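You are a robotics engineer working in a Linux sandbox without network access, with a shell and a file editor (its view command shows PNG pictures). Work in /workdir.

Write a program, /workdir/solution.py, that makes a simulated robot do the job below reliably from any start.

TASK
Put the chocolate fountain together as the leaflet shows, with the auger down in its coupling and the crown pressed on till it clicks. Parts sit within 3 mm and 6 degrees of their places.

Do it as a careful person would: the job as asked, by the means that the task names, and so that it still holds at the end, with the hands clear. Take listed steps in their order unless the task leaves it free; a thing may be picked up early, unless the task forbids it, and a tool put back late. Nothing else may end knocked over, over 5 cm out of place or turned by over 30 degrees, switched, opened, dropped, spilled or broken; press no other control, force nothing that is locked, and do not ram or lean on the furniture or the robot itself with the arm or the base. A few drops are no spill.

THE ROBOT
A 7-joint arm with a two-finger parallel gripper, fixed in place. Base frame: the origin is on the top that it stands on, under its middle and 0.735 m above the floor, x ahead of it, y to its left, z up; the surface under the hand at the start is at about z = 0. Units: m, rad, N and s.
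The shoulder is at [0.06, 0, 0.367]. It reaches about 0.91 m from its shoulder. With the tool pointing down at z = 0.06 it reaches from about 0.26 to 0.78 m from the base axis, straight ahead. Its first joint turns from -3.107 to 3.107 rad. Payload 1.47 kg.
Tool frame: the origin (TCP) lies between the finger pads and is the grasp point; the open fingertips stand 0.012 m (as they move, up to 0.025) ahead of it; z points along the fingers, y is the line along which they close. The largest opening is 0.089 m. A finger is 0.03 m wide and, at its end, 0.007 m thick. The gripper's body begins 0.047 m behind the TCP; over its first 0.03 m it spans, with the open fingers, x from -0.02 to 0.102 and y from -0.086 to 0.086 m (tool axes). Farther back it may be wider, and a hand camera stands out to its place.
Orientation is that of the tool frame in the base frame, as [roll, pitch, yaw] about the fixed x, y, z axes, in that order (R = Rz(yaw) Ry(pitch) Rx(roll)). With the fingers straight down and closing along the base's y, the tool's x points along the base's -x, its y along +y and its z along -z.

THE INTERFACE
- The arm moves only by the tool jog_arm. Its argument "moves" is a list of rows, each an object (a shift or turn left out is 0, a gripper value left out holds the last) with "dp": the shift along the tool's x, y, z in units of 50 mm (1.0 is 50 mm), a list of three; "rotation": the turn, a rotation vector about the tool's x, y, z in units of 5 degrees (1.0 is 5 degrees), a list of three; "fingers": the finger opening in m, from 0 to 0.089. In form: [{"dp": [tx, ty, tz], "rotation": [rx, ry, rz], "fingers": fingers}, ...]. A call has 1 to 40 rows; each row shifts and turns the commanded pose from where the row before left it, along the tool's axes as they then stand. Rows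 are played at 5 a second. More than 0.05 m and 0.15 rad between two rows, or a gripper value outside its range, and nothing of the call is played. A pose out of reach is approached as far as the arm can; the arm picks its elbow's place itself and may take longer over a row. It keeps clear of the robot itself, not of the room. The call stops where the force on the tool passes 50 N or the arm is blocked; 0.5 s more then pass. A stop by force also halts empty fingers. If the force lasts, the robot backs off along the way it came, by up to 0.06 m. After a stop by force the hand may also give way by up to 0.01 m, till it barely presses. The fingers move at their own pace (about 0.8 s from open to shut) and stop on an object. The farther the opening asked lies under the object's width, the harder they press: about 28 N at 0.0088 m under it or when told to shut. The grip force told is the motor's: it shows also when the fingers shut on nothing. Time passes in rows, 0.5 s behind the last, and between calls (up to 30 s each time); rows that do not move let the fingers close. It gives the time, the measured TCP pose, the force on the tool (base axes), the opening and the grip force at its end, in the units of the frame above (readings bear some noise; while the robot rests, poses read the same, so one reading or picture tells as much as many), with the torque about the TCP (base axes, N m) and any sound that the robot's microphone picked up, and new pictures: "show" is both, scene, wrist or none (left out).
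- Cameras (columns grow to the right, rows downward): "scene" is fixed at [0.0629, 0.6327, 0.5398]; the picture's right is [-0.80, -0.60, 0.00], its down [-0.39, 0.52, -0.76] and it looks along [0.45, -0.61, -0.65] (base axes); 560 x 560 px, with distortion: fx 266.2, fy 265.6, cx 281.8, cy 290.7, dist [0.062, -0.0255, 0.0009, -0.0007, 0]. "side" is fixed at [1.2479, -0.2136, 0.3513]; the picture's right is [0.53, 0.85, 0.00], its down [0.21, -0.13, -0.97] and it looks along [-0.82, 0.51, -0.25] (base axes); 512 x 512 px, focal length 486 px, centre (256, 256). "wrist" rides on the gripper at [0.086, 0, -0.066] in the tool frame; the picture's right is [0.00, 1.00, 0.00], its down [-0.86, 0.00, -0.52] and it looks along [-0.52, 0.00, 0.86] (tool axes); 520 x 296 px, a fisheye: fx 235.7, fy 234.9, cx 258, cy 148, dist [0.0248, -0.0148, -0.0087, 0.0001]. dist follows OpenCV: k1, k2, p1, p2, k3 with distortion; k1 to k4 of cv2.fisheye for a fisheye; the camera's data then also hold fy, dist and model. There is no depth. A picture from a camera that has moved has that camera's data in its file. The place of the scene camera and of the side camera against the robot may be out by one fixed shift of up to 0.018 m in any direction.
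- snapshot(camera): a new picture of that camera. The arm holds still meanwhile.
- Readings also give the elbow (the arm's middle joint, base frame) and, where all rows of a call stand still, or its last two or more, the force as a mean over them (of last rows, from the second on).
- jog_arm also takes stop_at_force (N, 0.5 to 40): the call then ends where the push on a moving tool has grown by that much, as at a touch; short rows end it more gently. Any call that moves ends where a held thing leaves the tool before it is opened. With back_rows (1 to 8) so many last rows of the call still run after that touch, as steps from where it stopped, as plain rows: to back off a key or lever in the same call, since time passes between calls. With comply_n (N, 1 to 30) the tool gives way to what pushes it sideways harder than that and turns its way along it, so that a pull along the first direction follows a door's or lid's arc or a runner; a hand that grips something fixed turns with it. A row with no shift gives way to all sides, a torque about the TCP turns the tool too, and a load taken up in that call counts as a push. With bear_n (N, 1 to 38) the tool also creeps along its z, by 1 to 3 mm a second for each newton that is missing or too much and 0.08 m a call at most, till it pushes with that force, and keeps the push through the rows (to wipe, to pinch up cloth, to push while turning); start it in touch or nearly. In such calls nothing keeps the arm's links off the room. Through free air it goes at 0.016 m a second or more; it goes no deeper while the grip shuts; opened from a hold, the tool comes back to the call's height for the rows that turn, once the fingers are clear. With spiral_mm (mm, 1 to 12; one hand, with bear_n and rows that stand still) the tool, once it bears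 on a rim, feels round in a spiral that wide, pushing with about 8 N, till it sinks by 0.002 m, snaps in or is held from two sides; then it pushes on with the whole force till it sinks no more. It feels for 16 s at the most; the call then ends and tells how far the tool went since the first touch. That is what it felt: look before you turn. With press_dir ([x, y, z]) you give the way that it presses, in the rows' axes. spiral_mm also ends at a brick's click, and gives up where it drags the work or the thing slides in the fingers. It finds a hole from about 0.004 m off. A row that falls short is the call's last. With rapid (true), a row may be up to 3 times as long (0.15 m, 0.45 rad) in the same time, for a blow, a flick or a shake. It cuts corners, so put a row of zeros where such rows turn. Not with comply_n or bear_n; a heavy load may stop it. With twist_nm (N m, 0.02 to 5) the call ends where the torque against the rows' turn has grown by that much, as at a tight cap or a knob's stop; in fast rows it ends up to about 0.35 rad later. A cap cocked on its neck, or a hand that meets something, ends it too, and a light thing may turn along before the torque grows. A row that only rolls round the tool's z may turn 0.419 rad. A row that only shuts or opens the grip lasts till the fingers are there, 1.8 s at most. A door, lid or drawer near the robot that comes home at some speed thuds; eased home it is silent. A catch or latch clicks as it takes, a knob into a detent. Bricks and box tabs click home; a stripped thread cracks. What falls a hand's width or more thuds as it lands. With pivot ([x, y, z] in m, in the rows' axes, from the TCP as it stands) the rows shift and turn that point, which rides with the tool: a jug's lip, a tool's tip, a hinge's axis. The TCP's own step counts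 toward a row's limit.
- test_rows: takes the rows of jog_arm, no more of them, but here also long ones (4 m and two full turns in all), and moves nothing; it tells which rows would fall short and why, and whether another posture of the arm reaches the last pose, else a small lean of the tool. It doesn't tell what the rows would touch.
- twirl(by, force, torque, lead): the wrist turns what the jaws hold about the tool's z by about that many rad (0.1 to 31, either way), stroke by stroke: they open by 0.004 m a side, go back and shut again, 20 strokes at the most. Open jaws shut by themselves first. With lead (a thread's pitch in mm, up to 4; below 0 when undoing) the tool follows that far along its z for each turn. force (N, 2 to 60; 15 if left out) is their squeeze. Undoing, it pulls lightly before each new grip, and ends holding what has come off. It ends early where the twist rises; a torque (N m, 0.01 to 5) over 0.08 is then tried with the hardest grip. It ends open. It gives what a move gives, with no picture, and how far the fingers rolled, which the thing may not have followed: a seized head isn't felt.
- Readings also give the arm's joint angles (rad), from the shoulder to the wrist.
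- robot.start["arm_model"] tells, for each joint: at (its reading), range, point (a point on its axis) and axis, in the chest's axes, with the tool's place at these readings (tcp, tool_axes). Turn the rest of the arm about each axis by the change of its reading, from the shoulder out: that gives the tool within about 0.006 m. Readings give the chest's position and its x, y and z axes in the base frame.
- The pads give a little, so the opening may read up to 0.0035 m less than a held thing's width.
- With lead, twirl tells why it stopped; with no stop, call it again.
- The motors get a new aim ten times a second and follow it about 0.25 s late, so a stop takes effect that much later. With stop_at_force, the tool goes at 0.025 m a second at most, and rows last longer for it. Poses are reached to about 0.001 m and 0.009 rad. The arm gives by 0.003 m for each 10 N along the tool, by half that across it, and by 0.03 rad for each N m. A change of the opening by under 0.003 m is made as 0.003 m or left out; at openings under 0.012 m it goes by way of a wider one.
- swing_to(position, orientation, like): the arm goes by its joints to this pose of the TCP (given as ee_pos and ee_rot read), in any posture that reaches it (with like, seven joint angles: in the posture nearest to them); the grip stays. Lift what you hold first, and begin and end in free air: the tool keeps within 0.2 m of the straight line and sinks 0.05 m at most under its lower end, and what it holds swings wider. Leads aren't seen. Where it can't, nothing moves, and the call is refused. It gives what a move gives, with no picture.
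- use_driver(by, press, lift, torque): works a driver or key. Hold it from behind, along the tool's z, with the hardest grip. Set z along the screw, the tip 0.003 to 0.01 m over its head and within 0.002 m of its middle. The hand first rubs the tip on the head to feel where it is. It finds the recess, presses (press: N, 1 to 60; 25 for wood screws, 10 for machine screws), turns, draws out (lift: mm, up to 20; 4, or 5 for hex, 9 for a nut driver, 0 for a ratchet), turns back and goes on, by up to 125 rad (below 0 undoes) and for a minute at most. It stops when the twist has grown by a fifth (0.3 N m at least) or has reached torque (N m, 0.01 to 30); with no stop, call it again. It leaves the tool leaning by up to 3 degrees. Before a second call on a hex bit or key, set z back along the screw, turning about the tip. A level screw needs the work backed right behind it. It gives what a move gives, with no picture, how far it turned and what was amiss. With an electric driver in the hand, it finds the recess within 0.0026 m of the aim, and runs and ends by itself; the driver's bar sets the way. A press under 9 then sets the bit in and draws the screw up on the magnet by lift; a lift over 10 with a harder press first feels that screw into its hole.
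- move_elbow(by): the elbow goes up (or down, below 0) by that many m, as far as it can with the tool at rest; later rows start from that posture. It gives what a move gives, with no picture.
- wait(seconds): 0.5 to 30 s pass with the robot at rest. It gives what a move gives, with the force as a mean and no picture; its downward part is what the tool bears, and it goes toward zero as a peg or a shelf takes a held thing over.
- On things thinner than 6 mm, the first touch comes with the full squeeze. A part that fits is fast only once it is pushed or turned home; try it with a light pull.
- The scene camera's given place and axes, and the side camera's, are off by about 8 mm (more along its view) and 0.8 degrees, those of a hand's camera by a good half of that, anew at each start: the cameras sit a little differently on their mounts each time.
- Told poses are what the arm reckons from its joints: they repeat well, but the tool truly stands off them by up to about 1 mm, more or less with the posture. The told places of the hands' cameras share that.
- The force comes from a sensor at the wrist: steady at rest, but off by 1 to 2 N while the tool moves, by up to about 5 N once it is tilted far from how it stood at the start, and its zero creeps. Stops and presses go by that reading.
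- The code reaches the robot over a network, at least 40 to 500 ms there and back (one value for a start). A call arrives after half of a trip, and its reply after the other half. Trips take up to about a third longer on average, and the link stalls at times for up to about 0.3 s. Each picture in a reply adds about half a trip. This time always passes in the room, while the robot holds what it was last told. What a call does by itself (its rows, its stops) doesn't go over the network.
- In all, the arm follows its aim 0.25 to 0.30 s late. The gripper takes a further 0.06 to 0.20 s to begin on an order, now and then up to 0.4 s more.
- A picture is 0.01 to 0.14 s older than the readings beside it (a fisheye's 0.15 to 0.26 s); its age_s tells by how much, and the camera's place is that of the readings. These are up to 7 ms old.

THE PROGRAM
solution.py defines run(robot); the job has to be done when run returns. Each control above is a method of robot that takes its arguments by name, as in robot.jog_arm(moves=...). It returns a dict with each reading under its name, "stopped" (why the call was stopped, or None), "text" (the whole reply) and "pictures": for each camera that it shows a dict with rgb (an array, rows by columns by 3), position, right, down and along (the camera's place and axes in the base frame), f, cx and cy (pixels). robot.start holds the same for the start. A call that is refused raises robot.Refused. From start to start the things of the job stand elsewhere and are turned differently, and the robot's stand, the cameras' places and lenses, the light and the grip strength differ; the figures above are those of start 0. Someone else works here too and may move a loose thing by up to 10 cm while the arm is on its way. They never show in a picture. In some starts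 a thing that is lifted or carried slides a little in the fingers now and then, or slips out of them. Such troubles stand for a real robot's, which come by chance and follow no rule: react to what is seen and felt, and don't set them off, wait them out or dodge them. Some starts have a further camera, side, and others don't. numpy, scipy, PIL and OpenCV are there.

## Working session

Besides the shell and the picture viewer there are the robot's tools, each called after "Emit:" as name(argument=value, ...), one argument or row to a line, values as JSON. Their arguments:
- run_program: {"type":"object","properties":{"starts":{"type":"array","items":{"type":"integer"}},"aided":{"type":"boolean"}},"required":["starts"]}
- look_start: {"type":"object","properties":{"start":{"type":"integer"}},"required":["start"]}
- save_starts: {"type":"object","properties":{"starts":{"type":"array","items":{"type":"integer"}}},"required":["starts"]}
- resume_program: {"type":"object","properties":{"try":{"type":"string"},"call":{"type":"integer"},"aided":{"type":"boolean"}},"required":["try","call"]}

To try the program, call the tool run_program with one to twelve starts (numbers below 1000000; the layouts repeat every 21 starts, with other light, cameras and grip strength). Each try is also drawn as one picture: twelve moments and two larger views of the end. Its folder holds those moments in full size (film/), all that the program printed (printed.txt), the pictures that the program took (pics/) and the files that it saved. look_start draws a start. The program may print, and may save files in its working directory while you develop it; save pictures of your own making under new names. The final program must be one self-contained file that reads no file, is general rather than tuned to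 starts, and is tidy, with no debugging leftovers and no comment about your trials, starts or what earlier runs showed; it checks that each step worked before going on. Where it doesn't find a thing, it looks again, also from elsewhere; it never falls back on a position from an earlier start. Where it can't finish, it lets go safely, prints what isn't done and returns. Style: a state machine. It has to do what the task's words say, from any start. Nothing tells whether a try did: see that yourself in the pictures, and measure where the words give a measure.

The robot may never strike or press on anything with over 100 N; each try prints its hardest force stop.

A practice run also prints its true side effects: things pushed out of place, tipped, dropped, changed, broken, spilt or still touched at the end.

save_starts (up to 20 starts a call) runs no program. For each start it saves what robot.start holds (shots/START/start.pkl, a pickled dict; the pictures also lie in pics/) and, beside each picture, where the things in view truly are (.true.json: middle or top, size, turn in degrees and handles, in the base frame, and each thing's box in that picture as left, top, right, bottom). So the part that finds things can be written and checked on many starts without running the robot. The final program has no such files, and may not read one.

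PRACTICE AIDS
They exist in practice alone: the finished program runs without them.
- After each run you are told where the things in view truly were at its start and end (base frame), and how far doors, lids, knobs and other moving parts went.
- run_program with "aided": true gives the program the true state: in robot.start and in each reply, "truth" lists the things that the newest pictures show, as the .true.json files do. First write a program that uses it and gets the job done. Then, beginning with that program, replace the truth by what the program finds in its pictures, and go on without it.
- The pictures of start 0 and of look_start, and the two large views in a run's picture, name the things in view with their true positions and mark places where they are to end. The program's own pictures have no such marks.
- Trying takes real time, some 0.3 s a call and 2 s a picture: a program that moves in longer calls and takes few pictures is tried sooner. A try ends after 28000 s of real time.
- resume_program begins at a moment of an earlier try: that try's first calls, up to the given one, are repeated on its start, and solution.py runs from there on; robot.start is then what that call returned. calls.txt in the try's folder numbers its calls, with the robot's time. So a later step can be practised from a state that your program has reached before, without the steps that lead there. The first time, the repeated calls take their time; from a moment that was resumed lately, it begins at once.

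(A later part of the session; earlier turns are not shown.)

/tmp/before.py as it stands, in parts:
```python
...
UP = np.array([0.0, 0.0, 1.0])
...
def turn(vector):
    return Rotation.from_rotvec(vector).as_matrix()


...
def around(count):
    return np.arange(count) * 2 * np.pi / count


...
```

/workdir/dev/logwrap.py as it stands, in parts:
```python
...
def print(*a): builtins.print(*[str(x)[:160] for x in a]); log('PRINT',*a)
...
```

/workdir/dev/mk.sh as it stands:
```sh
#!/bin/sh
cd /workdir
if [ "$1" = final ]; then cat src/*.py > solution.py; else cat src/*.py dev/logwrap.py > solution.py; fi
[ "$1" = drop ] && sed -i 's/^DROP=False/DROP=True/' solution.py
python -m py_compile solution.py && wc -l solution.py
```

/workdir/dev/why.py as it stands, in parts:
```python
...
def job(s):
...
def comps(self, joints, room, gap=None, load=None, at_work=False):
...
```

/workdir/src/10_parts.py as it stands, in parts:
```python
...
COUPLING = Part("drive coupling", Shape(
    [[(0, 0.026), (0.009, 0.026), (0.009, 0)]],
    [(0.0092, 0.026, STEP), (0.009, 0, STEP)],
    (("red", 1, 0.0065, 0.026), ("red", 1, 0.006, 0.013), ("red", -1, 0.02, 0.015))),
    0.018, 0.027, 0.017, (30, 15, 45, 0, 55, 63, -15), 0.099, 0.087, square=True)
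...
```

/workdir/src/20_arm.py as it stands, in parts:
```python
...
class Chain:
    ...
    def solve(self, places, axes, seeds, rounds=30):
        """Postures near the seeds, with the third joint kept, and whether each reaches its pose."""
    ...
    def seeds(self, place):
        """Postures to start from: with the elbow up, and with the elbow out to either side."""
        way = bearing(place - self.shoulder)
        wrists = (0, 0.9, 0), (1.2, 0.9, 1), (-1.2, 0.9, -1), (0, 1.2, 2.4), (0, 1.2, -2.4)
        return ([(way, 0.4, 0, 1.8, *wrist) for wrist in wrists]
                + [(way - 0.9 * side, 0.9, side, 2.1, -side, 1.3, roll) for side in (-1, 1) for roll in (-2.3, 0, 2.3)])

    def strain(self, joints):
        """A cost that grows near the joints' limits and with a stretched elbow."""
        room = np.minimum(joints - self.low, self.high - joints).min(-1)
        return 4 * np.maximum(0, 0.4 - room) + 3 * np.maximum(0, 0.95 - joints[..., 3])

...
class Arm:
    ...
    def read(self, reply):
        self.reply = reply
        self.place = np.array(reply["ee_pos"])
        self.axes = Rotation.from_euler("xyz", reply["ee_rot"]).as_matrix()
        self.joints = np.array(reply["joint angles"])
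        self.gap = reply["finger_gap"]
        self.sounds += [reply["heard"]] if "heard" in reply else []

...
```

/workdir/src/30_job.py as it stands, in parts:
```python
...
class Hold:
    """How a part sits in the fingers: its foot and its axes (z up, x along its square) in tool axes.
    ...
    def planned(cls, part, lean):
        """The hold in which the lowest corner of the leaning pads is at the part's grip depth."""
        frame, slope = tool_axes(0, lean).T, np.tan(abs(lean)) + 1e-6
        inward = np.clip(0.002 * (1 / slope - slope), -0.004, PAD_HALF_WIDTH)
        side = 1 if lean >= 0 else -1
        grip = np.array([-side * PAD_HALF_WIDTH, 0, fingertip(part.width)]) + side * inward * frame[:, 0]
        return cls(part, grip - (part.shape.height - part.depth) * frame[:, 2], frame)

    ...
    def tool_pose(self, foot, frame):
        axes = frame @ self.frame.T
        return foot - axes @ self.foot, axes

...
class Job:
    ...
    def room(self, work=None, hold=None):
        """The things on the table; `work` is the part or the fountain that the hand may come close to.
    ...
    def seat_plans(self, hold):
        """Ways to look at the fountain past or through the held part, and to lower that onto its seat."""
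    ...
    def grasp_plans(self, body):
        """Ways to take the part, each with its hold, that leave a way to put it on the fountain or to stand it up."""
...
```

```bash
cd /workdir && cat dev/why.py dev/c4.py dev/logwrap.py; ls runs/038_start200 runs/038_start200/pics
```

```text
exec(open('dev/lib.py').read())
import json
NAMES={'chocolate fountain base':'base','fountain basin':'basin','drive coupling':'coupling','auger':'auger','fountain tower':'tower','lump sieve':'sieve','large tier':'large','medium tier':'medium','small tier':'small','fountain crown':'crown'}
class Fake:
    Refused=KeyError
    def __init__(s,st): s.start=st
def job(s):
    T={}
    for f in glob.glob(f'shots/{s}/pics/*.true.json')+glob.glob(f'shots/{s}/*.true.json')+glob.glob(f'shots/{s+21}/pics/*.true.json')+glob.glob(f'shots/{s+21}/*.true.json'):
        j=json.load(open(f)); j=j if isinstance(j,list) else j.get('things',j)
        for t in j:
            if t['name'] in NAMES: T.setdefault(NAMES[t['name']],t)
    J=Job(Fake(pickle.load(open(f'shots/{s}/start.pkl','rb')))); ft=lambda n:np.array([*T[n]['centre'][:2],T[n]['foot_top_z'][0]])
    J.axis=ft('base'); J.shaft_turn=np.radians(T['base']['yaw']); back=level(J.shaft_turn+np.pi/2); J.leaflet=(J.axis+0.175*back,back)
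    J.loose={p.name:Body(p.shape,ft(n)) for n,p in P.items() if n in T}
    J.arm.joints=np.array([0,0,0,1.8,0,1.2,0.])
    return J
def comps(self, joints, room, gap=None, load=None, at_work=False):
        tcp, tool, points, axes = self.chain.forward(joints)
        links, link_radii = self.chain.link_balls(tool, points, axes)
        balls = np.vstack([HAND_BALLS, finger_balls(gap or self.gap), self.load if load is None else load])
        hand = tcp[:, None] + balls[:, :3] @ tool.transpose(0, 2, 1)
        lifted = len(HAND_BALLS) if at_work else len(balls)
        gaps = dict(link=room.gaps(links) - link_radii, linkz=links[..., 2] - link_radii,
                linkself=post_gaps(links[:, :3], ROBOT_POSTS) - link_radii[:3],
                pole=post_gaps(links, ROBOT_POSTS[1:]) - link_radii,
                hand=room.gaps(hand, not at_work) - balls[:, 3], handself=post_gaps(hand, ROBOT_POSTS) - balls[:, 3],
                floor=(hand[..., 2] - balls[:, 3] - TRAY_RIM)[:, :lifted])
        return min((g[0].min(),k,int(g[0].argmin())) for k,g in gaps.items())
if __name__=='__main__':
  for a in sys.argv[1:]:
    s,n,*ls=a.split(':'); J=job(int(s)); p=P[n]
    for q in LEAFLET_ORDER:
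        if q is p: break
        J.loose.pop(q.name,None); J.fitted+=1
    b=J.loose[p.name]; print(a,'at',b.foot,'axis',J.axis,'yaw',np.degrees(J.shaft_turn).round())
    print('   others',{k:np.round(v.foot[:2],3).tolist() for k,v in J.loose.items()})
    for lean in ([float(x) for x in ls] or p.leans[:2]):
        h=Hold.planned(p,np.radians(lean)); out=[]
        for ang in around(24):
            pl,ax=h.tool_pose(b.foot,turn(ang*UP)); sd=np.array(J.arm.chain.seeds(pl))
            q,g=J.arm.chain.solve(np.tile(pl,(len(sd),1)),np.tile(ax,(len(sd),1,1)),sd,60)
            if not g.any(): out.append('%.0f:-'%np.degrees(ang)); continue
            c=max((comps(J.arm,x,J.room(),gap=p.opening,at_work=True),J.arm.chain.strain(x)) for x in q[g])
            out.append('%.0f:%s%d %.0f s%.1f'%(np.degrees(ang),c[0][1],c[0][2],1000*c[0][0],c[1]))
        print('  lean',lean,'onward',len(J.seat_plans(h)),' '.join(out))
exec(open('/workdir/dev/lib.py').read())
import io
OBJ=LEAFLET_ORDER+[p.shape for p in LEAFLET_ORDER]+[Body,Hold,Part,Shape,View]
class Un(pickle.Unpickler):
    def persistent_load(s,i): return OBJ[i]
def state(f):
    name,d,aim,load,ch,T,n=Un(open(f,'rb')).load()
    st=pickle.load(open('/workdir/shots/0/start.pkl','rb')); J=Job(types.SimpleNamespace(start=st)); J.__dict__.update(d); J.arm.chain.__dict__.update(ch); J.arm.load=load; J.T=T; return J


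# ======== development logging ========
np.set_printoptions(precision=4,suppress=True,linewidth=200)
import pickle,builtins,traceback,time as _time
LOGF=open('log.txt','w')
def log(*a,**k): builtins.print(*a,**k,file=LOGF,flush=True)
def print(*a): builtins.print(*[str(x)[:160] for x in a]); log('PRINT',*a)
NAMES={'chocolate fountain base':'base','fountain basin':'basin','drive coupling':'drive coupling','auger':'auger','fountain tower':'tower','lump sieve':'lump sieve','large tier':'large tier','medium tier':'medium tier','small tier':'small tier','fountain crown':'crown','chocolate fountain leaflet':'leaflet'}
def mm(v): return np.round(np.array(v)*1000,1).tolist()
import os
DROP=False
START=int(os.getcwd().split('start')[-1]) if 'start' in os.getcwd() else int(_time.time())
RNG=np.random.default_rng(START)
ONLY=None
SKIP=('basin','tower')
class Stop(BaseException): pass
class Log:
    plan={n:str(RNG.choice(m)) for n,m in (('basin',['','','early','mid','late']),('tower',['early','early','early','mid','late']),('large tier',['','early','mid','late']),('medium tier',['','early','mid','late']),('small tier',['','mid','late']),('crown',['early','mid','late']))}
    def __init__(s,r): s.r=r; s.start=r.start; s.Refused=r.Refused; s.T={}; s.n=0; s.job=None; s.inh=None; s.q=None; s.state=''; s.t=0; s.tr(r.start)
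    def foot(s,n):
        t=s.T[n]; return np.array([*t['centre'][:2],t['foot_top_z'][0]])
    def tr(s,o):
        J=s.job; held=J.part.name if J and J.hold else None
        if not held: s.inh=None
        for t in o.get('truth') or []:
            if t['name'] in NAMES:
                n=NAMES[t['name']]; old=s.T.get(n); s.T[n]=t
                if n==held:
                    c=J.arm.axes.T@(np.array(t['centre'])-J.arm.place) if 'ee_pos' not in o else Rotation.from_euler('xyz',o['ee_rot']).as_matrix().T@(np.array(t['centre'])-o['ee_pos'])
                    if s.inh is not None and np.linalg.norm(c-s.inh)>0.0028: log('EVENT inhand',n,s.n,s.t,mm(c-s.inh),'tilt',t['tilt'],t['centre'],'gap',o.get('finger_gap'),o.get('stopped')); s.inh=c
                    if s.inh is None: s.inh=c
                elif old is not None and np.linalg.norm(np.array(old['centre'])-t['centre'])>0.0035: log('EVENT moved',n,s.n,s.t,old['centre'],t['centre'],old['yaw'],t['yaw'],t['tilt'],'tcp',o.get('ee_pos'))
    def drop(s,k):
        J=s.job; name=J.part.name; a=J.arm
        if name in SKIP or ONLY and name!=ONLY or name not in s.plan: return None
        near=flat_distance(J.hold.body(np.array(k['position']),Rotation.from_euler('xyz',k['orientation']).as_matrix()).foot,J.axis)<0.08
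        mode=s.plan[name]
        if mode=='early': f=RNG.uniform(0.3,1)
        elif mode=='mid' and near: f=RNG.uniform(0.3,0.9)
        elif mode=='late' and near and J.hold.body(np.array(k['position']),Rotation.from_euler('xyz',k['orientation']).as_matrix()).foot[2]<J.part.entry+0.035: f=1
        else: return None
        del s.plan[name]
        q=a.joints+f*(np.array(k['like'])-a.joints); p,R,_,_=a.chain.forward(q); p=p[0]+(mode=='late')*at_height(RNG.normal(0,0.005,3),0); R=turn(RNG.normal(0,0.07,3))@R[0]
        try: s.r.swing_to(position=p.tolist(),like=q.tolist(),orientation=Rotation.from_matrix(R).as_euler('xyz').tolist())
        except s.Refused: return None
        s.r.jog_arm(moves=[{'fingers':J.part.width+0.012}]*2,show='none'); s.r.jog_arm(moves=[{'fingers':max(0.0,J.part.width-0.012)}]*2,show='none')
        o=s.r.wait(seconds=1.0); s.n+=4; s.t=o['t']; s.tr(o); o['stopped']='DROPPED'
        log('EVENT DROP',name,mode,'%.2f'%f,'from',mm(J.hold.body(p,R).foot),'axis',mm(J.axis[:2]),'->',s.T[name]['centre'],s.T[name]['tilt'])
        return o
    def __getattr__(s,n):
        def f(**k):
            if n=='swing_to' and DROP and s.state=='carry' and s.job.hold:
                o=s.drop(k)
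                if o: return o
            try: o=getattr(s.r,n)(**k)
            except s.Refused as e:
                log('  REFUSED',n,s.q,'->',np.array(k.get('like',[])),np.array(k.get('position',[])),e); raise
            s.n+=1; s.t=o.get('t',s.t); s.tr(o); s.q=o.get('joint angles',s.q)
            known=('t','ee_pos','ee_rot','force','mean force','wrist_torque','finger_gap','grasp_force','joint angles','elbow','chest position','chest axes','stopped','text','pictures','truth','taken',"joints allow a turn about the tool's z of")
            ex={a:b for a,b in o.items() if a not in known and not a.startswith('stopped in') and a!='every row is in reach'}
            opt={a:b for a,b in k.items() if a not in('moves','show','position','orientation','like','press_dir')}
            if n=='swing_to': opt=np.round(s.q,2).tolist(),'dq %.2f'%np.abs(np.array(s.q)-k['like']).max()
            if n=='snapshot':
                a=s.job.arm; pickle.dump(dict(pic=o['pictures']['wrist'],p=a.place,R=a.axes,gap=a.gap,q=a.joints,truth=dict(s.T),mount=s.job.mount,tint=s.job.tint),open(f'{s.n:03d}_{s.state}_{s.job.part.name.split()[-1] if s.job.part.name.split()[-1]!="tier" else s.job.part.name.split()[0]}.pkl','wb')); log(f'  #{s.n} snap')
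            elif 'ee_pos' in o: log(f"  #{s.n} {n[:5]} {opt or ''} t{o['t']} p{o['ee_pos']} F{o['force']} g{o['finger_gap']}",(o['stopped'] or '')[:60],ex or '')
            elif ex: log(f'  #{s.n}',n,ex)
            return o
        return f
_OBJ=LEAFLET_ORDER+[p.shape for p in LEAFLET_ORDER]+[Body,Hold,Part,Shape,View]
def save_state(J,name):
    class Pk(pickle.Pickler):
        def persistent_id(s,o): return next((i for i,x in enumerate(_OBJ) if x is o),None)
    Pk(open(f'state_{J.robot.n}_{name}.st','wb')).dump((name,{k:v for k,v in J.__dict__.items() if k not in('robot','arm','survey')},J.arm.aim,J.arm.load,J.arm.chain.__dict__,J.robot.T,J.robot.n))
RESUME=None
def _wrap(name):
    f=getattr(Job,name)
    def g(self):
        r=self.robot; r.state=name; part=self.part.name; log('STATE',name,part,'t',r.t,'#',r.n,'cpu %.0f'%_time.process_time())
        if name=='search' or name in('review','grasp','put_back','lift') and self.setbacks: save_state(self,name)
        if DROP and (self.setbacks>3 or ONLY and self.fitted>[p.name for p in LEAFLET_ORDER].index(ONLY)): builtins.print('STOP fitted',self.fitted); raise Stop
        if name=='search' and open('log.txt').read().count('not to be seen')>=3: builtins.print('STOP three sweeps'); raise Stop
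        try: return f(self)
        finally:
            if r.T and self.axis is not None and 'base' in r.T:
                msg=['axis',mm((self.axis-r.foot('base'))[:2])]
                if name in('survey','see_fountain') and not self.fitted: msg+=[{k:mm((b.foot-r.foot(k))[:2]) for k,b in self.loose.items() if k in r.T},'mount',mm(self.mount)]
                if name in('search','review','grasp') and part in self.loose and part in r.T and not self.hold:
                    b=self.loose[part]; msg+=['seen',mm(b.centre-r.T[part]['centre']),'tilt %.0f/%s m %.2f'%(np.degrees(b.tilt),r.T[part]['tilt'],b.match),b.askew]
                if name=='see_fountain': msg+=['turn %.1f'%wrap(np.degrees(self.shaft_turn)-r.T['base']['yaw'],90)]
                if self.hold and part in r.T:
                    h=self.held; msg+=['held',mm((h.foot+h.top)/2-r.T[part]['centre']),'tilt',r.T[part]['tilt']]
                    if self.part.square: msg+=['sq %.1f'%wrap(np.degrees(bearing(self.arm.axes@self.hold.frame[:,0]))-r.T[part]['yaw'],90)]
                if name in('inspect','review','press_crown') and part in r.T: msg+=['foot',mm(r.foot(part)-at_height(r.foot('base'),0)),'tilt',r.T[part]['tilt']]
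                log('  ERR',name,part,*msg)
    g.__name__=name; setattr(Job,name,g)
for _n in 'survey see_fountain search grasp lift carry seat inspect press_crown back_off put_back review finish'.split():
    if hasattr(Job,_n): _wrap(_n)
def run(robot):
    r=Log(robot)
    if RESUME:
        import io,base64
        class Un(pickle.Unpickler):
            def persistent_load(s,i): return _OBJ[i]
        name,d,aim,load,ch,r.T,r.n=Un(io.BytesIO(base64.b64decode(RESUME))).load()
        Chain.__init__=lambda s,start: s.__dict__.update(ch)
        J=r.job=Job(r); J.__dict__.update(d); J.arm.aim,J.arm.load=aim,load; J.survey=getattr(J,name)
    else: r.job=Job(r)
    try: r.job.run()
    except Stop: pass
    except Exception: log(traceback.format_exc()); builtins.print(traceback.format_exc()[-600:])
runs/038_start200:
calls.txt
film
film.png
pics
printed.txt
solution.py

runs/038_start200/pics:
000_scene.json
000_scene.png
000_side.json
000_side.png
000_wrist.json
000_wrist.png
007_wrist.json
007_wrist.png
012_wrist.json
012_wrist.png
016_wrist.json
016_wrist.png
019_wrist.json
019_wrist.png
023_wrist.json
023_wrist.png
028_wrist.json
028_wrist.png
033_wrist.json
033_wrist.png
042_wrist.json
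042_wrist.png
047_wrist.json
047_wrist.png
051_wrist.json
051_wrist.png
055_wrist.json
055_wrist.png
062_wrist.json
062_wrist.png
071_wrist.json
071_wrist.png
078_wrist.json
078_wrist.png
083_wrist.json
083_wrist.png
090_wrist.json
090_wrist.png
094_wrist.json
094_wrist.png
101_wrist.json
101_wrist.png
105_wrist.json
105_wrist.png
111_wrist.json
111_wrist.png
115_wrist.json
115_wrist.png
122_wrist.json
122_wrist.png
126_wrist.json
126_wrist.png
132_wrist.json
132_wrist.png
136_wrist.json
136_wrist.png
142_wrist.json
142_wrist.png
146_wrist.json
146_wrist.png
152_wrist.json
152_wrist.png
156_wrist.json
156_wrist.png
162_wrist.json
162_wrist.png
166_wrist.json
166_wrist.png
172_wrist.json
172_wrist.png
176_wrist.json
176_wrist.png
```

```bash
cd /workdir && sed -n 55,95p runs/038_start200/calls.txt | cut -c1-200; cat > dev/p1.py <<'E'
exec(open('dev/why.py').read().split("if __name__")[0])
J=job(11); J.loose.pop('basin'); J.fitted=1
print({k:np.round(v.foot,3).tolist() for k,v in J.loose.items()},J.axis)
b=J.loose['drive coupling']; b.foot=np.array([0.351,-0.049,0.004]); p=COUPLING
o=J.grasp_plans(b); print(len(o),[(round(pl.cost,2),np.round(pl.joints,2).tolist()) for pl,h in o[:8]])
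for lean in p.leans:
        h=Hold.planned(p,np.radians(lean)); out=[]
        for ang in around(24):
            pl,ax=h.tool_pose(b.foot,turn(ang*UP)); sd=np.array(J.arm.chain.seeds(pl))
            q,g=J.arm.chain.solve(np.tile(pl,(len(sd),1)),np.tile(ax,(len(sd),1,1)),sd,60)
            if not g.any(): out.append('%.0f:-'%np.degrees(ang)); continue
            c=max((comps(J.arm,x,J.room(),gap=p.opening,at_work=True),J.arm.chain.strain(x)) for x in q[g])
            out.append('%.0f:%s%d %.0f s%.1f'%(np.degrees(ang),c[0][1],c[0][2],1000*c[0][0],c[1]))
        print('  lean',lean,'onward',len(J.seat_plans(h)),' '.join(out))
E
OMP_NUM_THREADS=1 python dev/p1.py
```

```text
55 113.3 s jog_arm
56 114.8 s jog_arm
57 116.2 s jog_arm
58 117.3 s wait
59 117.4 s snapshot
60 121.1 s jog_arm
61 123.2 s swing_to
62 124.5 s swing_to
63 124.6 s test_rows
64 125.6 s wait
65 125.7 s snapshot
66 126.8 s jog_arm
67 129.6 s jog_arm
68 130.6 s wait
69 130.7 s snapshot
70 131.8 s jog_arm
71 133.1 s jog_arm
72 134.7 s jog_arm
73 136.8 s swing_to
74 137.9 s wait
75 138.1 s snapshot
76 144.8 s swing_to
77 145.8 s wait
78 145.9 s snapshot
79 177.7 s jog_arm
80 178.8 s jog_arm
81 180.4 s jog_arm
82 181.8 s swing_to
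83 182.9 s wait
84 183.0 s snapshot
85 189.3 s swing_to
86 190.4 s wait
87 190.5 s snapshot
88 193.9 s jog_arm
89 194.9 s jog_arm
90 197.0 s jog_arm
91 198.2 s swing_to
92 199.2 s wait
93 199.3 s snapshot
94 205.6 s swing_to
95 206.7 s wait
{'drive coupling': [0.275, -0.005, 0.004], 'auger': [0.404, -0.006, 0.005], 'tower': [0.461, 0.051, 0.004], 'lump sieve': [0.675, -0.366, 0.004], 'large tier': [0.701, -0.225, 0.004], 'medium tier': [0.815, -0.324, 0.004], 'small tier': [0.595, -0.296, 0.004], 'crown': [0.746, -0.439, 0.004]} [ 0.51 -0.14  0.  ]
29 [(np.float64(1.4), [-0.24, 0.07, 0.0, 2.78, 0.64, 0.44, -2.4]), (np.float64(1.44), [-0.42, 0.17, 0.0, 2.65, 0.77, 0.71, -2.68]), (np.float64(1.51), [-0.24, 0.08, 0.0, 2.75, 0.54, 0.48, -2.49]), (np.float64(1.7), [-0.29, 0.09, 0.0, 2.76, 0.62, 0.44, -2.43]), (np.float64(1.71), [-1.47, 0.43, 1.0, 2.58, 0.0, 0.71, -2.37]), (np.float64(1.74), [-0.5, 0.22, 0.0, 2.6, 0.72, 0.73, -2.72]), (np.float64(1.77), [-0.41, 0.2, 0.0, 2.6, 0.65, 0.76, -2.72]), (np.float64(1.77), [-1.59, 0.5, 1.0, 2.57, -0.07, 0.66, -2.25])]
  lean 30 onward 10 0:hand13 18 s0.4 15:hand13 12 s0.4 30:hand13 8 s0.3 45:hand13 7 s1.3 60:hand13 11 s0.0 75:hand13 17 s0.0 90:hand13 25 s0.0 105:hand7 17 s0.9 120:hand12 5 s1.0 135:hand12 -8 s0.6 150:hand10 -10 s0.1 165:hand7 -11 s0.0 180:hand7 -26 s0.0 195:hand7 -31 s0.0 210:hand4 -23 s1.2 225:hand4 -24 s0.0 240:hand1 -30 s0.9 255:hand1 -28 s0.0 270:hand1 -15 s1.2 285:hand0 -2 s0.0 300:hand26 7 s1.3 315:hand26 17 s0.3 330:hand26 28 s0.4 345:hand13 26 s0.4
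  lean 15 onward 11 0:hand13 13 s0.0 15:hand13 -4 s1.3 30:hand13 -17 s0.0 45:hand13 -17 s1.0 60:hand13 -8 s0.8 75:hand13 9 s0.0 90:hand13 25 s1.3 105:hand6 19 s0.5 120:hand37 11 s0.7 135:hand7 3 s1.1 150:hand7 -5 s0.0 165:hand7 -10 s0.0 180:hand7 -10 s0.0 195:hand11 -7 s0.1 210:hand11 -23 s1.0 225:hand9 -23 s0.7 240:hand9 -11 s0.5 255:hand1 -9 s1.1 270:hand1 -10 s0.0 285:hand1 -7 s0.9 300:hand1 1 s1.0 315:hand0 9 s1.2 330:hand0 17 s0.0 345:hand13 25 s0.0
  lean 45 onward 10 0:- 15:- 30:hand22 37 s0.5 45:hand33 38 s1.2 60:- 75:hand33 30 s0.0 90:hand7 18 s0.0 105:hand8 -3 s1.2 120:hand8 -12 s0.0 135:hand12 -27 s0.0 150:hand10 -27 s0.0 165:hand10 -27 s0.0 180:hand6 -22 s0.0 195:hand6 -31 s0.1 210:hand15 -30 s1.3 225:hand15 -39 s1.2 240:hand0 -30 s0.0 255:hand0 -25 s1.2 270:hand0 -9 s0.0 285:- 300:hand26 13 s1.1 315:hand26 27 s0.7 330:- 345:-
  lean 0 onward 11 0:hand13 10 s0.0 15:hand13 6 s0.0 30:hand13 -8 s0.0 45:hand13 -10 s0.0 60:hand13 3 s0.0 75:hand7 15 s0.0 90:hand7 8 s0.6 105:hand7 3 s0.0 120:hand7 -0 s0.0 135:hand7 -1 s0.0 150:hand7 2 s0.0 165:hand7 7 s0.0 180:hand11 9 s0.0 195:hand11 -0 s0.0 210:hand11 -4 s0.0 225:hand9 -3 s0.0 240:hand9 -2 s0.0 255:hand9 7 s0.0 270:hand1 8 s0.0 285:hand1 3 s0.0 300:hand1 -0 s0.0 315:hand13 -5 s0.0 330:hand13 -10 s0.0 345:hand13 -5 s0.0
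  lean 55 onward 10 0:- 15:- 30:floor9 27 s1.2 45:- 60:- 75:floor9 27 s0.1 90:hand8 15 s1.3 105:hand8 -16 s1.2 120:hand8 -32 s0.7 135:hand8 -32 s0.0 150:hand2 -32 s0.0 165:hand2 -32 s0.0 180:hand2 -32 s0.0 195:hand6 -33 s0.1 210:hand8 -36 s1.4 225:hand15 -56 s1.3 240:hand0 -34 s1.3 255:hand0 -20 s1.4 270:- 285:- 300:hand26 19 s1.1 315:- 330:- 345:-
  lean 63 onward 8 0:- 15:- 30:floor9 11 s0.8 45:floor9 11 s1.4 60:- 75:floor9 11 s1.2 90:floor9 11 s1.2 105:hand8 -17 s1.3 120:hand8 -50 s1.3 135:hand5 -50 s0.0 150:hand8 -50 s0.0 165:hand2 -50 s0.0 180:hand2 -49 s0.0 195:hand6 -26 s0.1 210:hand8 -47 s1.4 225:hand5 -43 s1.3 240:hand2 -40 s1.3 255:hand26 -17 s0.0 270:- 285:- 300:floor9 11 s1.2 315:floor9 11 s0.7 330:- 345:-
  lean -15 onward 11 0:hand1 -10 s0.1 15:hand1 -4 s0.0 30:hand14 -1 s0.2 45:hand13 -4 s0.3 60:hand7 -3 s0.0 75:hand7 -9 s0.0 90:hand7 -10 s0.7 105:hand7 -7 s0.0 120:hand7 1 s0.0 135:hand6 9 s0.0 150:hand6 17 s0.0 165:hand11 24 s0.0 180:hand11 20 s0.0 195:hand11 19 s1.3 210:hand11 20 s1.1 225:hand9 20 s1.0 240:hand9 19 s0.0 255:hand9 20 s0.7 270:hand9 23 s0.6 285:hand0 19 s0.4 300:hand13 -0 s0.3 315:hand13 -21 s0.2 330:hand13 -29 s0.0 345:hand13 -20 s0.1
```

```bash
cd /workdir && dev/mk.sh && cat src/15_vision.py | sed -n 1,400p
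```

```text
1921 solution.py


# ---------------------------------------------------------------- seeing

# Middle and spread of each colour in log(red / green), log(blue / green) and log(green).
COLOURS = {"maroon": ((0.68, -0.38, 3.6), (0.17, 0.17, 0.8)), "red": ((1.2, -0.17, 3.5), (0.35, 0.3, 1.0)),
           "cream": ((0.09, -0.23, 5.1), (0.14, 0.16, 0.6)), "black": ((-0.05, -0.12, 2.8), (0.25, 0.25, 0.9)),
           "steel": ((0.1, -0.18, 4.6), (0.16, 0.2, 1.0)), "teal": ((-0.52, -0.14, 4.1), (0.22, 0.22, 1.0)),
           "dark": ((-0.12, -0.08, 2.3), (0.4, 0.3, 1.0)), "grey": ((0.1, -0.15, 4.0), (0.2, 0.25, 3.0)),
           "pale": ((0.04, -0.09, 5.0), (0.17, 0.2, 1.0))}
GOOD_MATCH, CLEAR_MATCH, SURE_MATCH, MATCH_NOISE = 0.3, 0.42, 0.46, 0.08
# How far a fit may shift a body along x, y and z (m) and tilt it two ways (rad).
STANDING, ASKEW = (0.005, 0.005, 1e-6, 1e-6, 1e-6), (0.004, 0.004, 0.004, 0.08, 0.08)
# How far the camera's shift (m), its turn and the joints' readings (rad) may be off.
MOUNT_DOUBTS = np.array([0.005, 0.005, 0.012] + [0.01] * 3 + [0.003] * 7)


class View:
    """A picture of the wrist camera and the place from which it was taken."""

    def __init__(self, picture, arm, mount, tint):
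        self.image = cv2.GaussianBlur(picture["rgb"].astype(np.float32), (0, 0), 0.7) * np.float32(tint)
        self.told_eye = np.array(picture["position"])
        self.told_frame = Rotation.from_matrix(np.column_stack([picture[k] for k in ("right", "down", "along")]))
        self.focal, self.middle = np.array([picture["f"], picture["fy"]]), np.array([picture["cx"], picture["cy"]])
        self.lens = np.r_[picture["dist"][::-1], 1.0]
        self.place, self.axes, self.gap = arm.place, arm.axes, arm.gap
        self.joint_axes = arm.chain.forward(arm.joints)[3][0]
        self.remount(mount)

    def remount(self, mount):
        """Corrects the told place by a shift and a turn in the camera's axes, and by an error in each joint."""
        slant = turn(mount[6:] @ self.joint_axes)
        self.eye = self.place + slant @ (self.told_eye + self.told_frame.apply(mount[:3]) - self.place)
        self.frame = slant @ self.told_frame.as_matrix() @ turn(mount[3:6])

    def balance(self):
        """Takes out most of the light's colour cast, going by the teal trays, and returns the gains for that."""
        redness, blueness, brightness = np.moveaxis(shades(cv2.GaussianBlur(self.image, (0, 0), 1.3)), -1, 0)
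        tray = (redness < -0.15) & (brightness > 3.2)
        if tray.mean() < 0.01:
            return np.ones(3)
        teal = COLOURS["teal"][0]
        gains = np.exp(0.7 * np.array([teal[0] - np.median(redness[tray]), 0, teal[1] - np.median(blueness[tray])]))
        self.image *= gains
        return gains

    def project(self, points):
        ray = (points - self.eye) @ self.frame
        off_axis = np.hypot(ray[..., 0], ray[..., 1]) + 1e-12
        angle = np.minimum(np.arctan2(off_axis, ray[..., 2]), 1.25)
        scale = angle * np.polyval(self.lens, angle ** 2) / off_axis
        return ray[..., :2] * scale[..., None] * self.focal + self.middle

    def sample(self, pixels):
        return cv2.remap(self.image, pixels.astype(np.float32), None, cv2.INTER_CUBIC, borderMode=cv2.BORDER_REPLICATE)

    def pixel_size(self, point):
        return np.linalg.norm(point - self.eye) / self.focal[0]

    def shows(self, points, others=()):
        """Which points lie in the picture and behind neither the fingers nor the other bodies."""
        off = np.abs(self.project(points) - self.middle)
        seen = (np.hypot(off[..., 0], off[..., 1]) < 240) & (off[..., 1] < self.middle[1] - 5)
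        eye, points_in_tool = (self.eye - self.place) @ self.axes, (points - self.place) @ self.axes
        for x in (-0.017, 0.0, 0.017):
            share = (eye[0] - x) / np.maximum(eye[0] - points_in_tool[..., 0], 1e-6)
            crossing = eye + share[..., None] * (points_in_tool - eye)
            back, out = fingertip(self.gap) + 0.002 - crossing[..., 2], np.abs(crossing[..., 1]) - self.gap / 2
            thickness = 0.012 + 0.3 * back + 0.05 * (back > 0.04)
            seen &= ~((share < 1) & (back > 0) & (out > -0.0015) & (out < thickness))
        for body in others:
            seen &= ~body.hides(self.eye, points.reshape(-1, 3)).reshape(seen.shape)
        return seen

    def flatten(self, middle, count, pitch):
        """A level square around a point, as seen from above: its colours, and where it shows."""
        steps = np.arange(-count, count + 1) * pitch
        points = middle + np.stack([*np.meshgrid(steps, steps), np.zeros((len(steps),) * 2)], -1)
        return self.sample(self.project(points)), self.shows(points)


def shades(colours):
    red, green, blue = np.moveaxis(np.log(np.maximum(colours, 0) + 5), -1, 0)
    return np.stack([red - green, blue - green, green], -1)


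def likeness(colours, name):
    middle, spread = COLOURS[name]
    return np.exp(-0.5 * (((shades(colours) - middle) / spread) ** 2).sum(-1))


def grain(colours, detail=None):
    """The ways of the edges in a picture, or in its fine detail, as doubled angles; of size 1 at a clear edge."""
    across, along = np.gradient(colours if detail is None else detail, axis=(1, 0))
    slope = across + 1j * along
    return (slope ** 2).sum(-1) / ((np.abs(slope) ** 2).sum(-1) + (2.0 + 0.03 * colours.mean(-1)) ** 2)


def candidates(view, shape, middle, reach, most=4):
    """The places near `middle` at which an upright shape agrees best with the picture."""
    pitch = max(view.pixel_size(middle + shape.height * UP), reach / 200)
    count = int(reach / pitch) + 1
    body = Body(shape, middle)
    in_sight = ~body.hides(view.eye, body.placed(shape.points))
    rings = [(r, z) for number, (r, z, kind) in enumerate(shape.rings)
             if kind != NEAR_STEP and in_sight[shape.ring_of == number].mean() > 0.3]
    terms = [(None, 2 / len(rings), r, z) for r, z in rings] + list(shape.paint)
    score = np.zeros((2 * count + 1,) * 2)
    for colour, weight, radius, z in terms:
        margin = int(radius / pitch) + 2
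        colours, seen = view.flatten(middle + z * UP, count + margin, pitch)
        sign = (likeness(colours, colour) if colour else grain(colours)) * seen
        for angle in around(32):
            column, row = margin + np.round(level(angle)[:2] * radius / pitch).astype(int)
            patch = sign[row:row + len(score), column:column + len(score)]
            score += weight / 32 * (patch if colour else (patch * np.exp(-2j * angle)).real)
    rows, columns = np.nonzero(score == cv2.dilate(score, np.ones((9, 9))))
    best = np.argsort(-score[rows, columns])[:most]
    return [middle + pitch * np.array([columns[k] - count, rows[k] - count, 0]) for k in best]


def edge_offsets(view, pixels, normals, kinds, window):
    """How far along each normal the likeliest edge lies, in pixels, and how clear it is."""
    steps = np.arange(-window - 1.75, window + 1.76, 0.25)
    colours = view.sample(pixels[:, None] + steps[:, None] * normals[:, None])
    grey = colours.mean(2)
    strength = np.where(kinds[:, None] == FAR_RIDGE, (2 * grey[:, 6:-6] - grey[:, 12:] - grey[:, :-12]) / 2,
                        np.linalg.norm(colours[:, 8:-4] - colours[:, 4:-8], axis=2))
    inner, steps = strength[:, 1:-1], steps[7:-7]
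    peaks = inner * ((inner >= strength[:, 2:]) & (inner > strength[:, :-2]))
    best = np.argmax(peaks * np.exp(-(steps / window) ** 2), axis=1)
    peak = np.maximum(peaks[np.arange(len(best)), best], 0)
    return steps[best], peak ** 2 / (peak ** 2 + (3.0 + 0.04 * grey.mean(1)) ** 2)


def play_of(body):
    return np.array(ASKEW if body.askew else STANDING)


def fit(view, guess, play=None, others=(), window=3.0, start=(0, 0, 0)):
    """Shifts and tilts a body, within its play, till its marks lie on the picture's edges."""
    shape, frame, play = guess.shape, guess.frame, play_of(guess) if play is None else np.array(play)
    pivot, marks = guess.top, guess.marks(view.eye)

    def moved(change, points):
        return pivot + change[:3] + (guess.foot + points @ frame.T - pivot) @ turn(frame[:, :2] @ change[3:]).T

    change, body = np.r_[start, 0.0, 0.0], guess
    for reach in (window, (window + 1.5) / 2, 1.5, 1.0, None):
        foot, above = moved(change, np.array([0 * UP, UP]))
        body = Body(shape, foot, above - foot, askew=guess.askew)
        seen = marks[view.shows(moved(change, marks[:, :3]), [body, *others])]
        if len(seen) < 14:
            return body
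        points, kinds = seen[:, :3], seen[:, 6]
        pixels = view.project(moved(change, points))
        tangents = view.project(moved(change, points + 1e-4 * seen[:, 3:6])) - pixels
        tangents /= np.linalg.norm(tangents, axis=1, keepdims=True)
        normals = tangents[:, ::-1] * [1, -1]
        offsets, clear = edge_offsets(view, pixels, normals, kinds, reach or 1.5)
        if reach is None:
            body.match = float(np.mean(clear * np.exp(-(offsets / 0.8) ** 2)))
            return body
        slopes = np.column_stack([((view.project(moved(change + 1e-5 * unit, points)) - pixels) * normals).sum(1) / 1e-5
                                  for unit in np.eye(5)]) * play
        step = np.zeros(5)
        for _ in range(4):
            weights = clear / (1 + ((offsets - slopes @ step) / (0.4 * reach)) ** 2)
            step = np.linalg.solve(slopes.T @ (weights[:, None] * slopes) + np.eye(5),
                                   slopes.T @ (weights * offsets) - change / play)
        change = change + step * play


def best_of(bodies):
    return max(bodies, key=lambda body: body.match)


def refit(view, guess, others=()):
    """The best of the fits that begin at a body's place and a little way around it."""
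    starts = [0 * UP] + [0.004 * level(angle) for angle in around(6)]
    return best_of(fit(view, guess, others=others, start=start + z * UP)
                   for start in starts for z in ((-0.006, 0, 0.006) if guess.askew else (0,)))


def painted(view, body, paint=None):
    """How well the colours on and around a body are those of its shape (or of `paint`), from 0 to 1.

    From near by, on the fountain and when it is askew, only the body's own colour counts; a rod's is then taken midway.
    """
    if body.askew and body.shape.is_rod and not paint:
        paint = (("steel", 1, body.shape.radius / 2, body.shape.height / 2),)
    agreement, plain = 1.0, body.foot[2] > 0.05 or body.askew or np.linalg.norm(body.top - view.eye) < 0.19
    for colour, sign, radius, z in paint or body.shape.paint[:1 if plain else None]:
        points = body.placed(np.array([radius * level(angle) + z * UP for angle in around(24)]))
        seen = view.shows(points)
        like = likeness(view.sample(view.project(points)[None])[0], colour)[seen]
        share = (like if sign > 0 else 1 - like).sum() / max(seen.sum(), 8)
        agreement *= min(1.0, share / (0.33 if sign > 0 else 0.6)) ** 2
    return agreement


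def in_line(view, point, others):
    """Whether a point lies on one line of sight with the top of another body, which may look the same."""
    sights = [other.top - view.eye for other in others]
    return any(angle_between(point - view.eye, sight) * np.linalg.norm(sight) < 0.012 for sight in sights)


def steep(view, point, others=()):
    """Whether the picture shows a point by itself, and from high enough to measure it."""
    return (view.shows(point[None], others)[0] and not in_line(view, point, others)
            and angle_between(view.eye - point, UP) < np.radians(55))


def spot(view, shape, middle, reach, others=(), most=3, may_lean=False):
    """The standing shape that matches one picture best near `middle`."""
    bodies = [fit(view, Body(shape, foot), others=others) for foot in candidates(view, shape, middle, reach, most)]
    if may_lean:
        bodies = [leaning(view, body) for body in bodies]
    for body in bodies:
        body.match *= np.exp(-may_lean * flat_distance(body.foot, middle) / 0.05)
        body.match *= painted(view, body) * (shape in FOUNTAINS or not in_line(view, body.top, others))
    return best_of(bodies)


def leaning(view, auger):
    """The auger with its head kept and its lean measured, from where its pale flights end over the tray."""
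    length, radius, steps = 0.118, 0.0117, np.arange(-0.25, 0.251, 0.006)
    ups = auger.up + np.stack([*np.meshgrid(steps, steps), np.zeros((len(steps),) * 2)], -1).reshape(-1, 3)
    ups /= np.linalg.norm(ups, axis=1, keepdims=True)
    ends = auger.top - length * ups
    facing = np.cross(ups, np.cross(view.eye - ends, ups))
    off_axis = np.linalg.norm(facing, axis=1)
    facing /= off_axis[:, None] + 1e-9
    arc = np.radians(np.arange(-75, 76, 15))[:, None]
    ways = np.cos(arc) * facing[:, None] + np.sin(arc) * np.cross(ups, facing)[:, None]
    inside, outside, spine = (likeness(view.sample(view.project(points)), "steel") ** 0.25 for points in (
        ends[:, None] + (radius - 0.0015) * ways, ends[:, None] + (radius + 0.0015) * ways,
        auger.top - np.linspace(0.03, length, 6)[:, None] * ups[:, None] + 0.006 * facing[:, None]))
    seen = view.shows(ends[:, None] + radius * ways)
    scores = ((inside - outside) * seen).sum(1) / np.maximum(seen.sum(1), 6) * spine.min(1)
    scores *= np.minimum(1, off_axis / 0.025)
    up = ups[scores.argmax()]
    if scores.max() < 0.25 or angle_between(up, auger.up) < np.radians(1.7):
        return auger
    return Body(auger.shape, auger.top - auger.shape.height * up, up, auger.match)


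def find(views, shape, middle, reach, taken=()):
    """The upright shape on which the pictures agree, off the places that are taken, or None."""
    best = None
    for view in views:
        for foot in candidates(view, shape, middle, reach, 8):
            body = fit(view, Body(shape, foot))
            if not steep(view, body.top, taken) or body.match * painted(view, body) < GOOD_MATCH or any(
                    flat_distance(body.foot, other.foot) < max(shape.radius, other.shape.radius) for other in taken):
                continue
            fits = [(other, fit(other, body)) for other in views if steep(other, body.top, taken)]
            scores = [again.match * painted(other, again) * (flat_distance(again.foot, body.foot) < 0.006)
                      for other, again in fits]
            agreed = Body(shape, np.median([again.foot for _, again in fits], 0), match=sum(scores) / (len(fits) + 0.5))
            if len(fits) > 1 and agreed.match > GOOD_MATCH and (best is None or agreed.match > best.match):
                best = agreed
    return best


def askew_candidates(views, shape, middle, reach, heights, leaflet):
    """For each tilt, the place near `middle` and before the leaflet at which a shape agrees best with the pictures.

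    Its lowest point lies between the two heights. A rod that does not stand on the table lies flat there.
    """
    pitch, size = np.array([0.003, 0.003, 0.006]), np.hypot(shape.radius, shape.height / 2)
    corner = at_height(middle - reach, heights[0])
    cells = np.ceil(np.array([2 * reach, 2 * reach, heights[1] - heights[0]]) / pitch).astype(int)
    margin = (size / pitch).astype(int) + 2
    grid = corner + pitch * (np.moveaxis(np.indices(cells + 2 * margin), 0, -1) - margin * [1, 1, 0])
    behind = (corner + pitch * np.moveaxis(np.indices(cells), 0, -1) - leaflet[0]) @ leaflet[1] > 0
    volumes = []
    for view in views:
        edges = grain(view.image, 2 * (view.image - cv2.GaussianBlur(view.image, (0, 0), 1.5)))
        pixels = view.project(grid).reshape(len(grid), -1, 2).astype(np.float32)
        blur = 0.0018 / view.pixel_size(at_height(middle, np.mean(heights)))
        volumes.append([cv2.remap(cv2.GaussianBlur(layer, (0, 0), blur), pixels, None, cv2.INTER_LINEAR)
                        .reshape(grid.shape[:3]) for layer in (edges.real, edges.imag)])
    tilts = (0, 185) if not shape.is_rod else (70, 105) if heights[0] < 0.05 else (0, 105)
    for tilt in np.arange(*np.radians(tilts), 0.2):
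        for heading in around(1 + int(2 * np.pi * abs(np.sin(tilt)) / min(0.3, 0.011 / size))):
            body = Body(shape, at_height(middle, 0), np.cos(tilt) * UP + np.sin(tilt) * level(heading), askew=True)
            body.foot += at_height(middle - body.centre, np.mean(heights) - body.lowest)
            origin, score = at_height(middle, np.mean(heights)), -np.float32(behind)
            for view, (real, imaginary) in zip(views, volumes):
                marks = body.marks(view.eye)
                marks = marks[~body.hides(view.eye, body.placed(marks[:, :3]))][::1 + len(marks) // 70]
                points = body.placed(marks[:, :3])
                tangents = view.project(body.placed(marks[:, :3] + 1e-4 * marks[:, 3:6])) - view.project(points)
                ways = -np.exp(2j * np.arctan2(tangents[:, 1], tangents[:, 0])) / max(len(marks), 30) / len(views)
                for way, cell in zip(ways.tolist(),
                                     np.round((points - origin) / pitch).astype(int) + margin * [1, 1, 0]):
                    box = tuple(map(slice, cell, cell + cells))
                    score += way.real * real[box] + way.imag * imaginary[box]
            cell = np.unravel_index(score.argmax(), cells)
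            body.foot, body.match = body.foot - origin + corner + pitch * cell, score[cell]
            yield body


def settle(views, body):
    """Fits a body with all its play to several pictures in turn, and keeps it from sinking into the table."""
    body = Body(body.shape, body.foot, body.up, askew=True)
    for window in (4, 2.5, 1.5):
        for view in views:
            body = fit(view, body, window=window)
            body.foot = body.foot - min(0.0, body.lowest) * UP
    body.match = np.mean([fit(view, body, play_of(body) / 8, window=1.5).match * painted(view, body) for view in views])
    return body


def find_askew(views, shape, middle, reach, heights, taken, leaflet):
    """The likeliest poses of a shape that lies or leans near `middle`, at different places that are not taken."""
    guesses = sorted(askew_candidates(views, shape, middle, reach, heights, leaflet), key=lambda body: -body.match)
    found = []
    for body in sorted((settle(views, guess) for guess in guesses[:30]), key=lambda body: -body.match):
        if (body.match > GOOD_MATCH and all(np.linalg.norm(body.top - other.top) > 0.015 for other in taken)
                and all(flat_distance(body.centre, other.centre) > 0.04 for other in found)):
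            found.append(body)
    return found[:3]


def find_leaflet(view, base):
    """A point on the foot edge of the leaflet that stands by the base and the way to its back, or None."""
    count, pitch = 110, 0.004
    colours, seen = view.flatten(at_height(base, 0), count, pitch)
    paper = likeness(colours, "pale") > 0.3
    depths, widths = np.arange(10, 95), np.arange(-40, 41)
    best = 0.68, None
    for angle in around(240):
        spots = depths[:, None, None] * level(angle)[:2] + widths[:, None] * level(angle + np.pi / 2)[:2]
        columns, rows = np.moveaxis(np.round(spots).astype(int) + count, -1, 0)
        share = (paper & seen)[rows, columns].sum(1) / np.maximum(seen[rows, columns].sum(1), 25)
        steps = np.correlate(share, np.r_[-np.ones(12), np.ones(12)] / 12, "valid")
        if steps.max() > best[0]:
            best = steps.max(), (at_height(base, 0) + depths[steps.argmax() + 11] * pitch * level(angle), level(angle))
    return best[1]


def square_turn(view, middle, radius, colour=None):
    """The turn of a square, from the ways of the edges (of one colour, if given) around a point."""
    count = max(20, int(radius / view.pixel_size(middle)))
    colours, seen = view.flatten(middle, count, radius / count)
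    layers = cv2.GaussianBlur(likeness(colours, colour), (0, 0), 2)[..., None] if colour else colours
    slope = np.gradient(layers, axis=1) + 1j * np.gradient(layers, axis=0)
    within = (np.hypot(*np.mgrid[-count:count + 1, -count:count + 1]) < count) & seen
    weights, ways = np.abs(slope[within]).ravel() ** 2, np.exp(4j * np.angle(slope[within])).ravel()
    way = np.angle(weights @ ways)
    for _ in range(3):
        way = np.angle((weights * np.exp(np.cos(np.angle(ways) - way))) @ ways)
    return way / 4


def calibrate(sightings, mount):
    """Finds how the camera sits and where the things stand, from (view, name, body) sightings from several places."""
    names = sorted({name for _, name, _ in sightings})
    places = [np.median([body.top[:2] for _, other, body in sightings if other == name], 0) for name in names]
    pixels = [view.project(body.top) for view, _, body in sightings]
    doubts = [np.hypot(0.3, 0.0004 / view.pixel_size(body.top)) for view, _, body in sightings]
    size = len(mount)

    def errors(x):
        for view in {view for view, _, _ in sightings}:
            view.remount(x[:size])
        tops = dict(zip(names, x[size:].reshape(-1, 2)))
        return np.concatenate([(view.project(np.r_[tops[name], body.top[2]]) - pixel) / doubt
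                               for (view, name, body), pixel, doubt in zip(sightings, pixels, doubts)]
                              + [x[:size] / MOUNT_DOUBTS])

    x = np.r_[mount, np.ravel(places)]
    for scale in (10.0, 1.5):
        x = least_squares(errors, x, loss="cauchy", f_scale=scale, x_scale=0.001).x
    return x[:size], dict(zip(names, x[size:].reshape(-1, 2)))
```

Emit:
run_program(
  starts=[200],
  aided=true,
)

```text
start 200: the program ran to its end; ended at 441 s after 324 calls; force stops 0; side effects: none; picture: runs/039_start200/film.png
truly, at the start (base frame, m): chocolate fountain base middle [0.509, -0.141, 0.05], turned -45.0 degrees; fountain basin middle [0.315, 0.12, 0.023], turned -45.0 degrees; drive coupling middle [0.275, -0.005, 0.017], turned 16.0 degrees; auger middle [0.404, -0.006, 0.071], turned -45.0 degrees; fountain tower middle [0.461, 0.051, 0.084], turned -45.0 degrees; lump sieve middle [0.675, -0.366, 0.017], turned -45.0 degrees; large tier middle [0.701, -0.225, 0.019], turned -45.0 degrees; medium tier middle [0.815, -0.324, 0.019], turned -45.0 degrees; small tier middle [0.595, -0.296, 0.019], turned -45.0 degrees; fountain crown middle [0.746, -0.439, 0.019], turned -45.0 degrees
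truly, at the end (base frame, m): chocolate fountain base middle [0.509, -0.141, 0.05], turned -45.0 degrees; fountain basin middle [0.509, -0.142, 0.094], turned -120.0 degrees; drive coupling middle [0.509, -0.142, 0.1], turned -46.0 degrees; auger middle [0.509, -0.142, 0.168], turned -48.0 degrees; fountain tower middle [0.508, -0.142, 0.159], turned -90.0 degrees; lump sieve middle [0.508, -0.143, 0.092], turned 15.0 degrees; large tier middle [0.508, -0.142, 0.128], turned -45.0 degrees; medium tier middle [0.508, -0.142, 0.164], turned -16.0 degrees; small tier middle [0.508, -0.143, 0.199], turned 0.0 degrees; fountain crown middle [0.508, -0.142, 0.244], turned 0.0 degrees; chocolate fountain leaflet middle [0.708, 0.044, 0.133], turned -45.0 degrees; basin tray middle [0.337, 0.069, 0.008], turned -45.0 degrees; tier tray middle [0.719, -0.313, 0.006], turned -45.0 degrees
truly, parts that move: kitchen tap lever turns from 0 (shut) to 40 (open) degrees: -0 at the start, -0 to -0 on the way, -0 at the end; kitchen tap spout turns from 0 (shut) to 60 (open) degrees: 0 at the start, 0 to 0 on the way, 0 at the end
The fountain is together and its crown has clicked.
```

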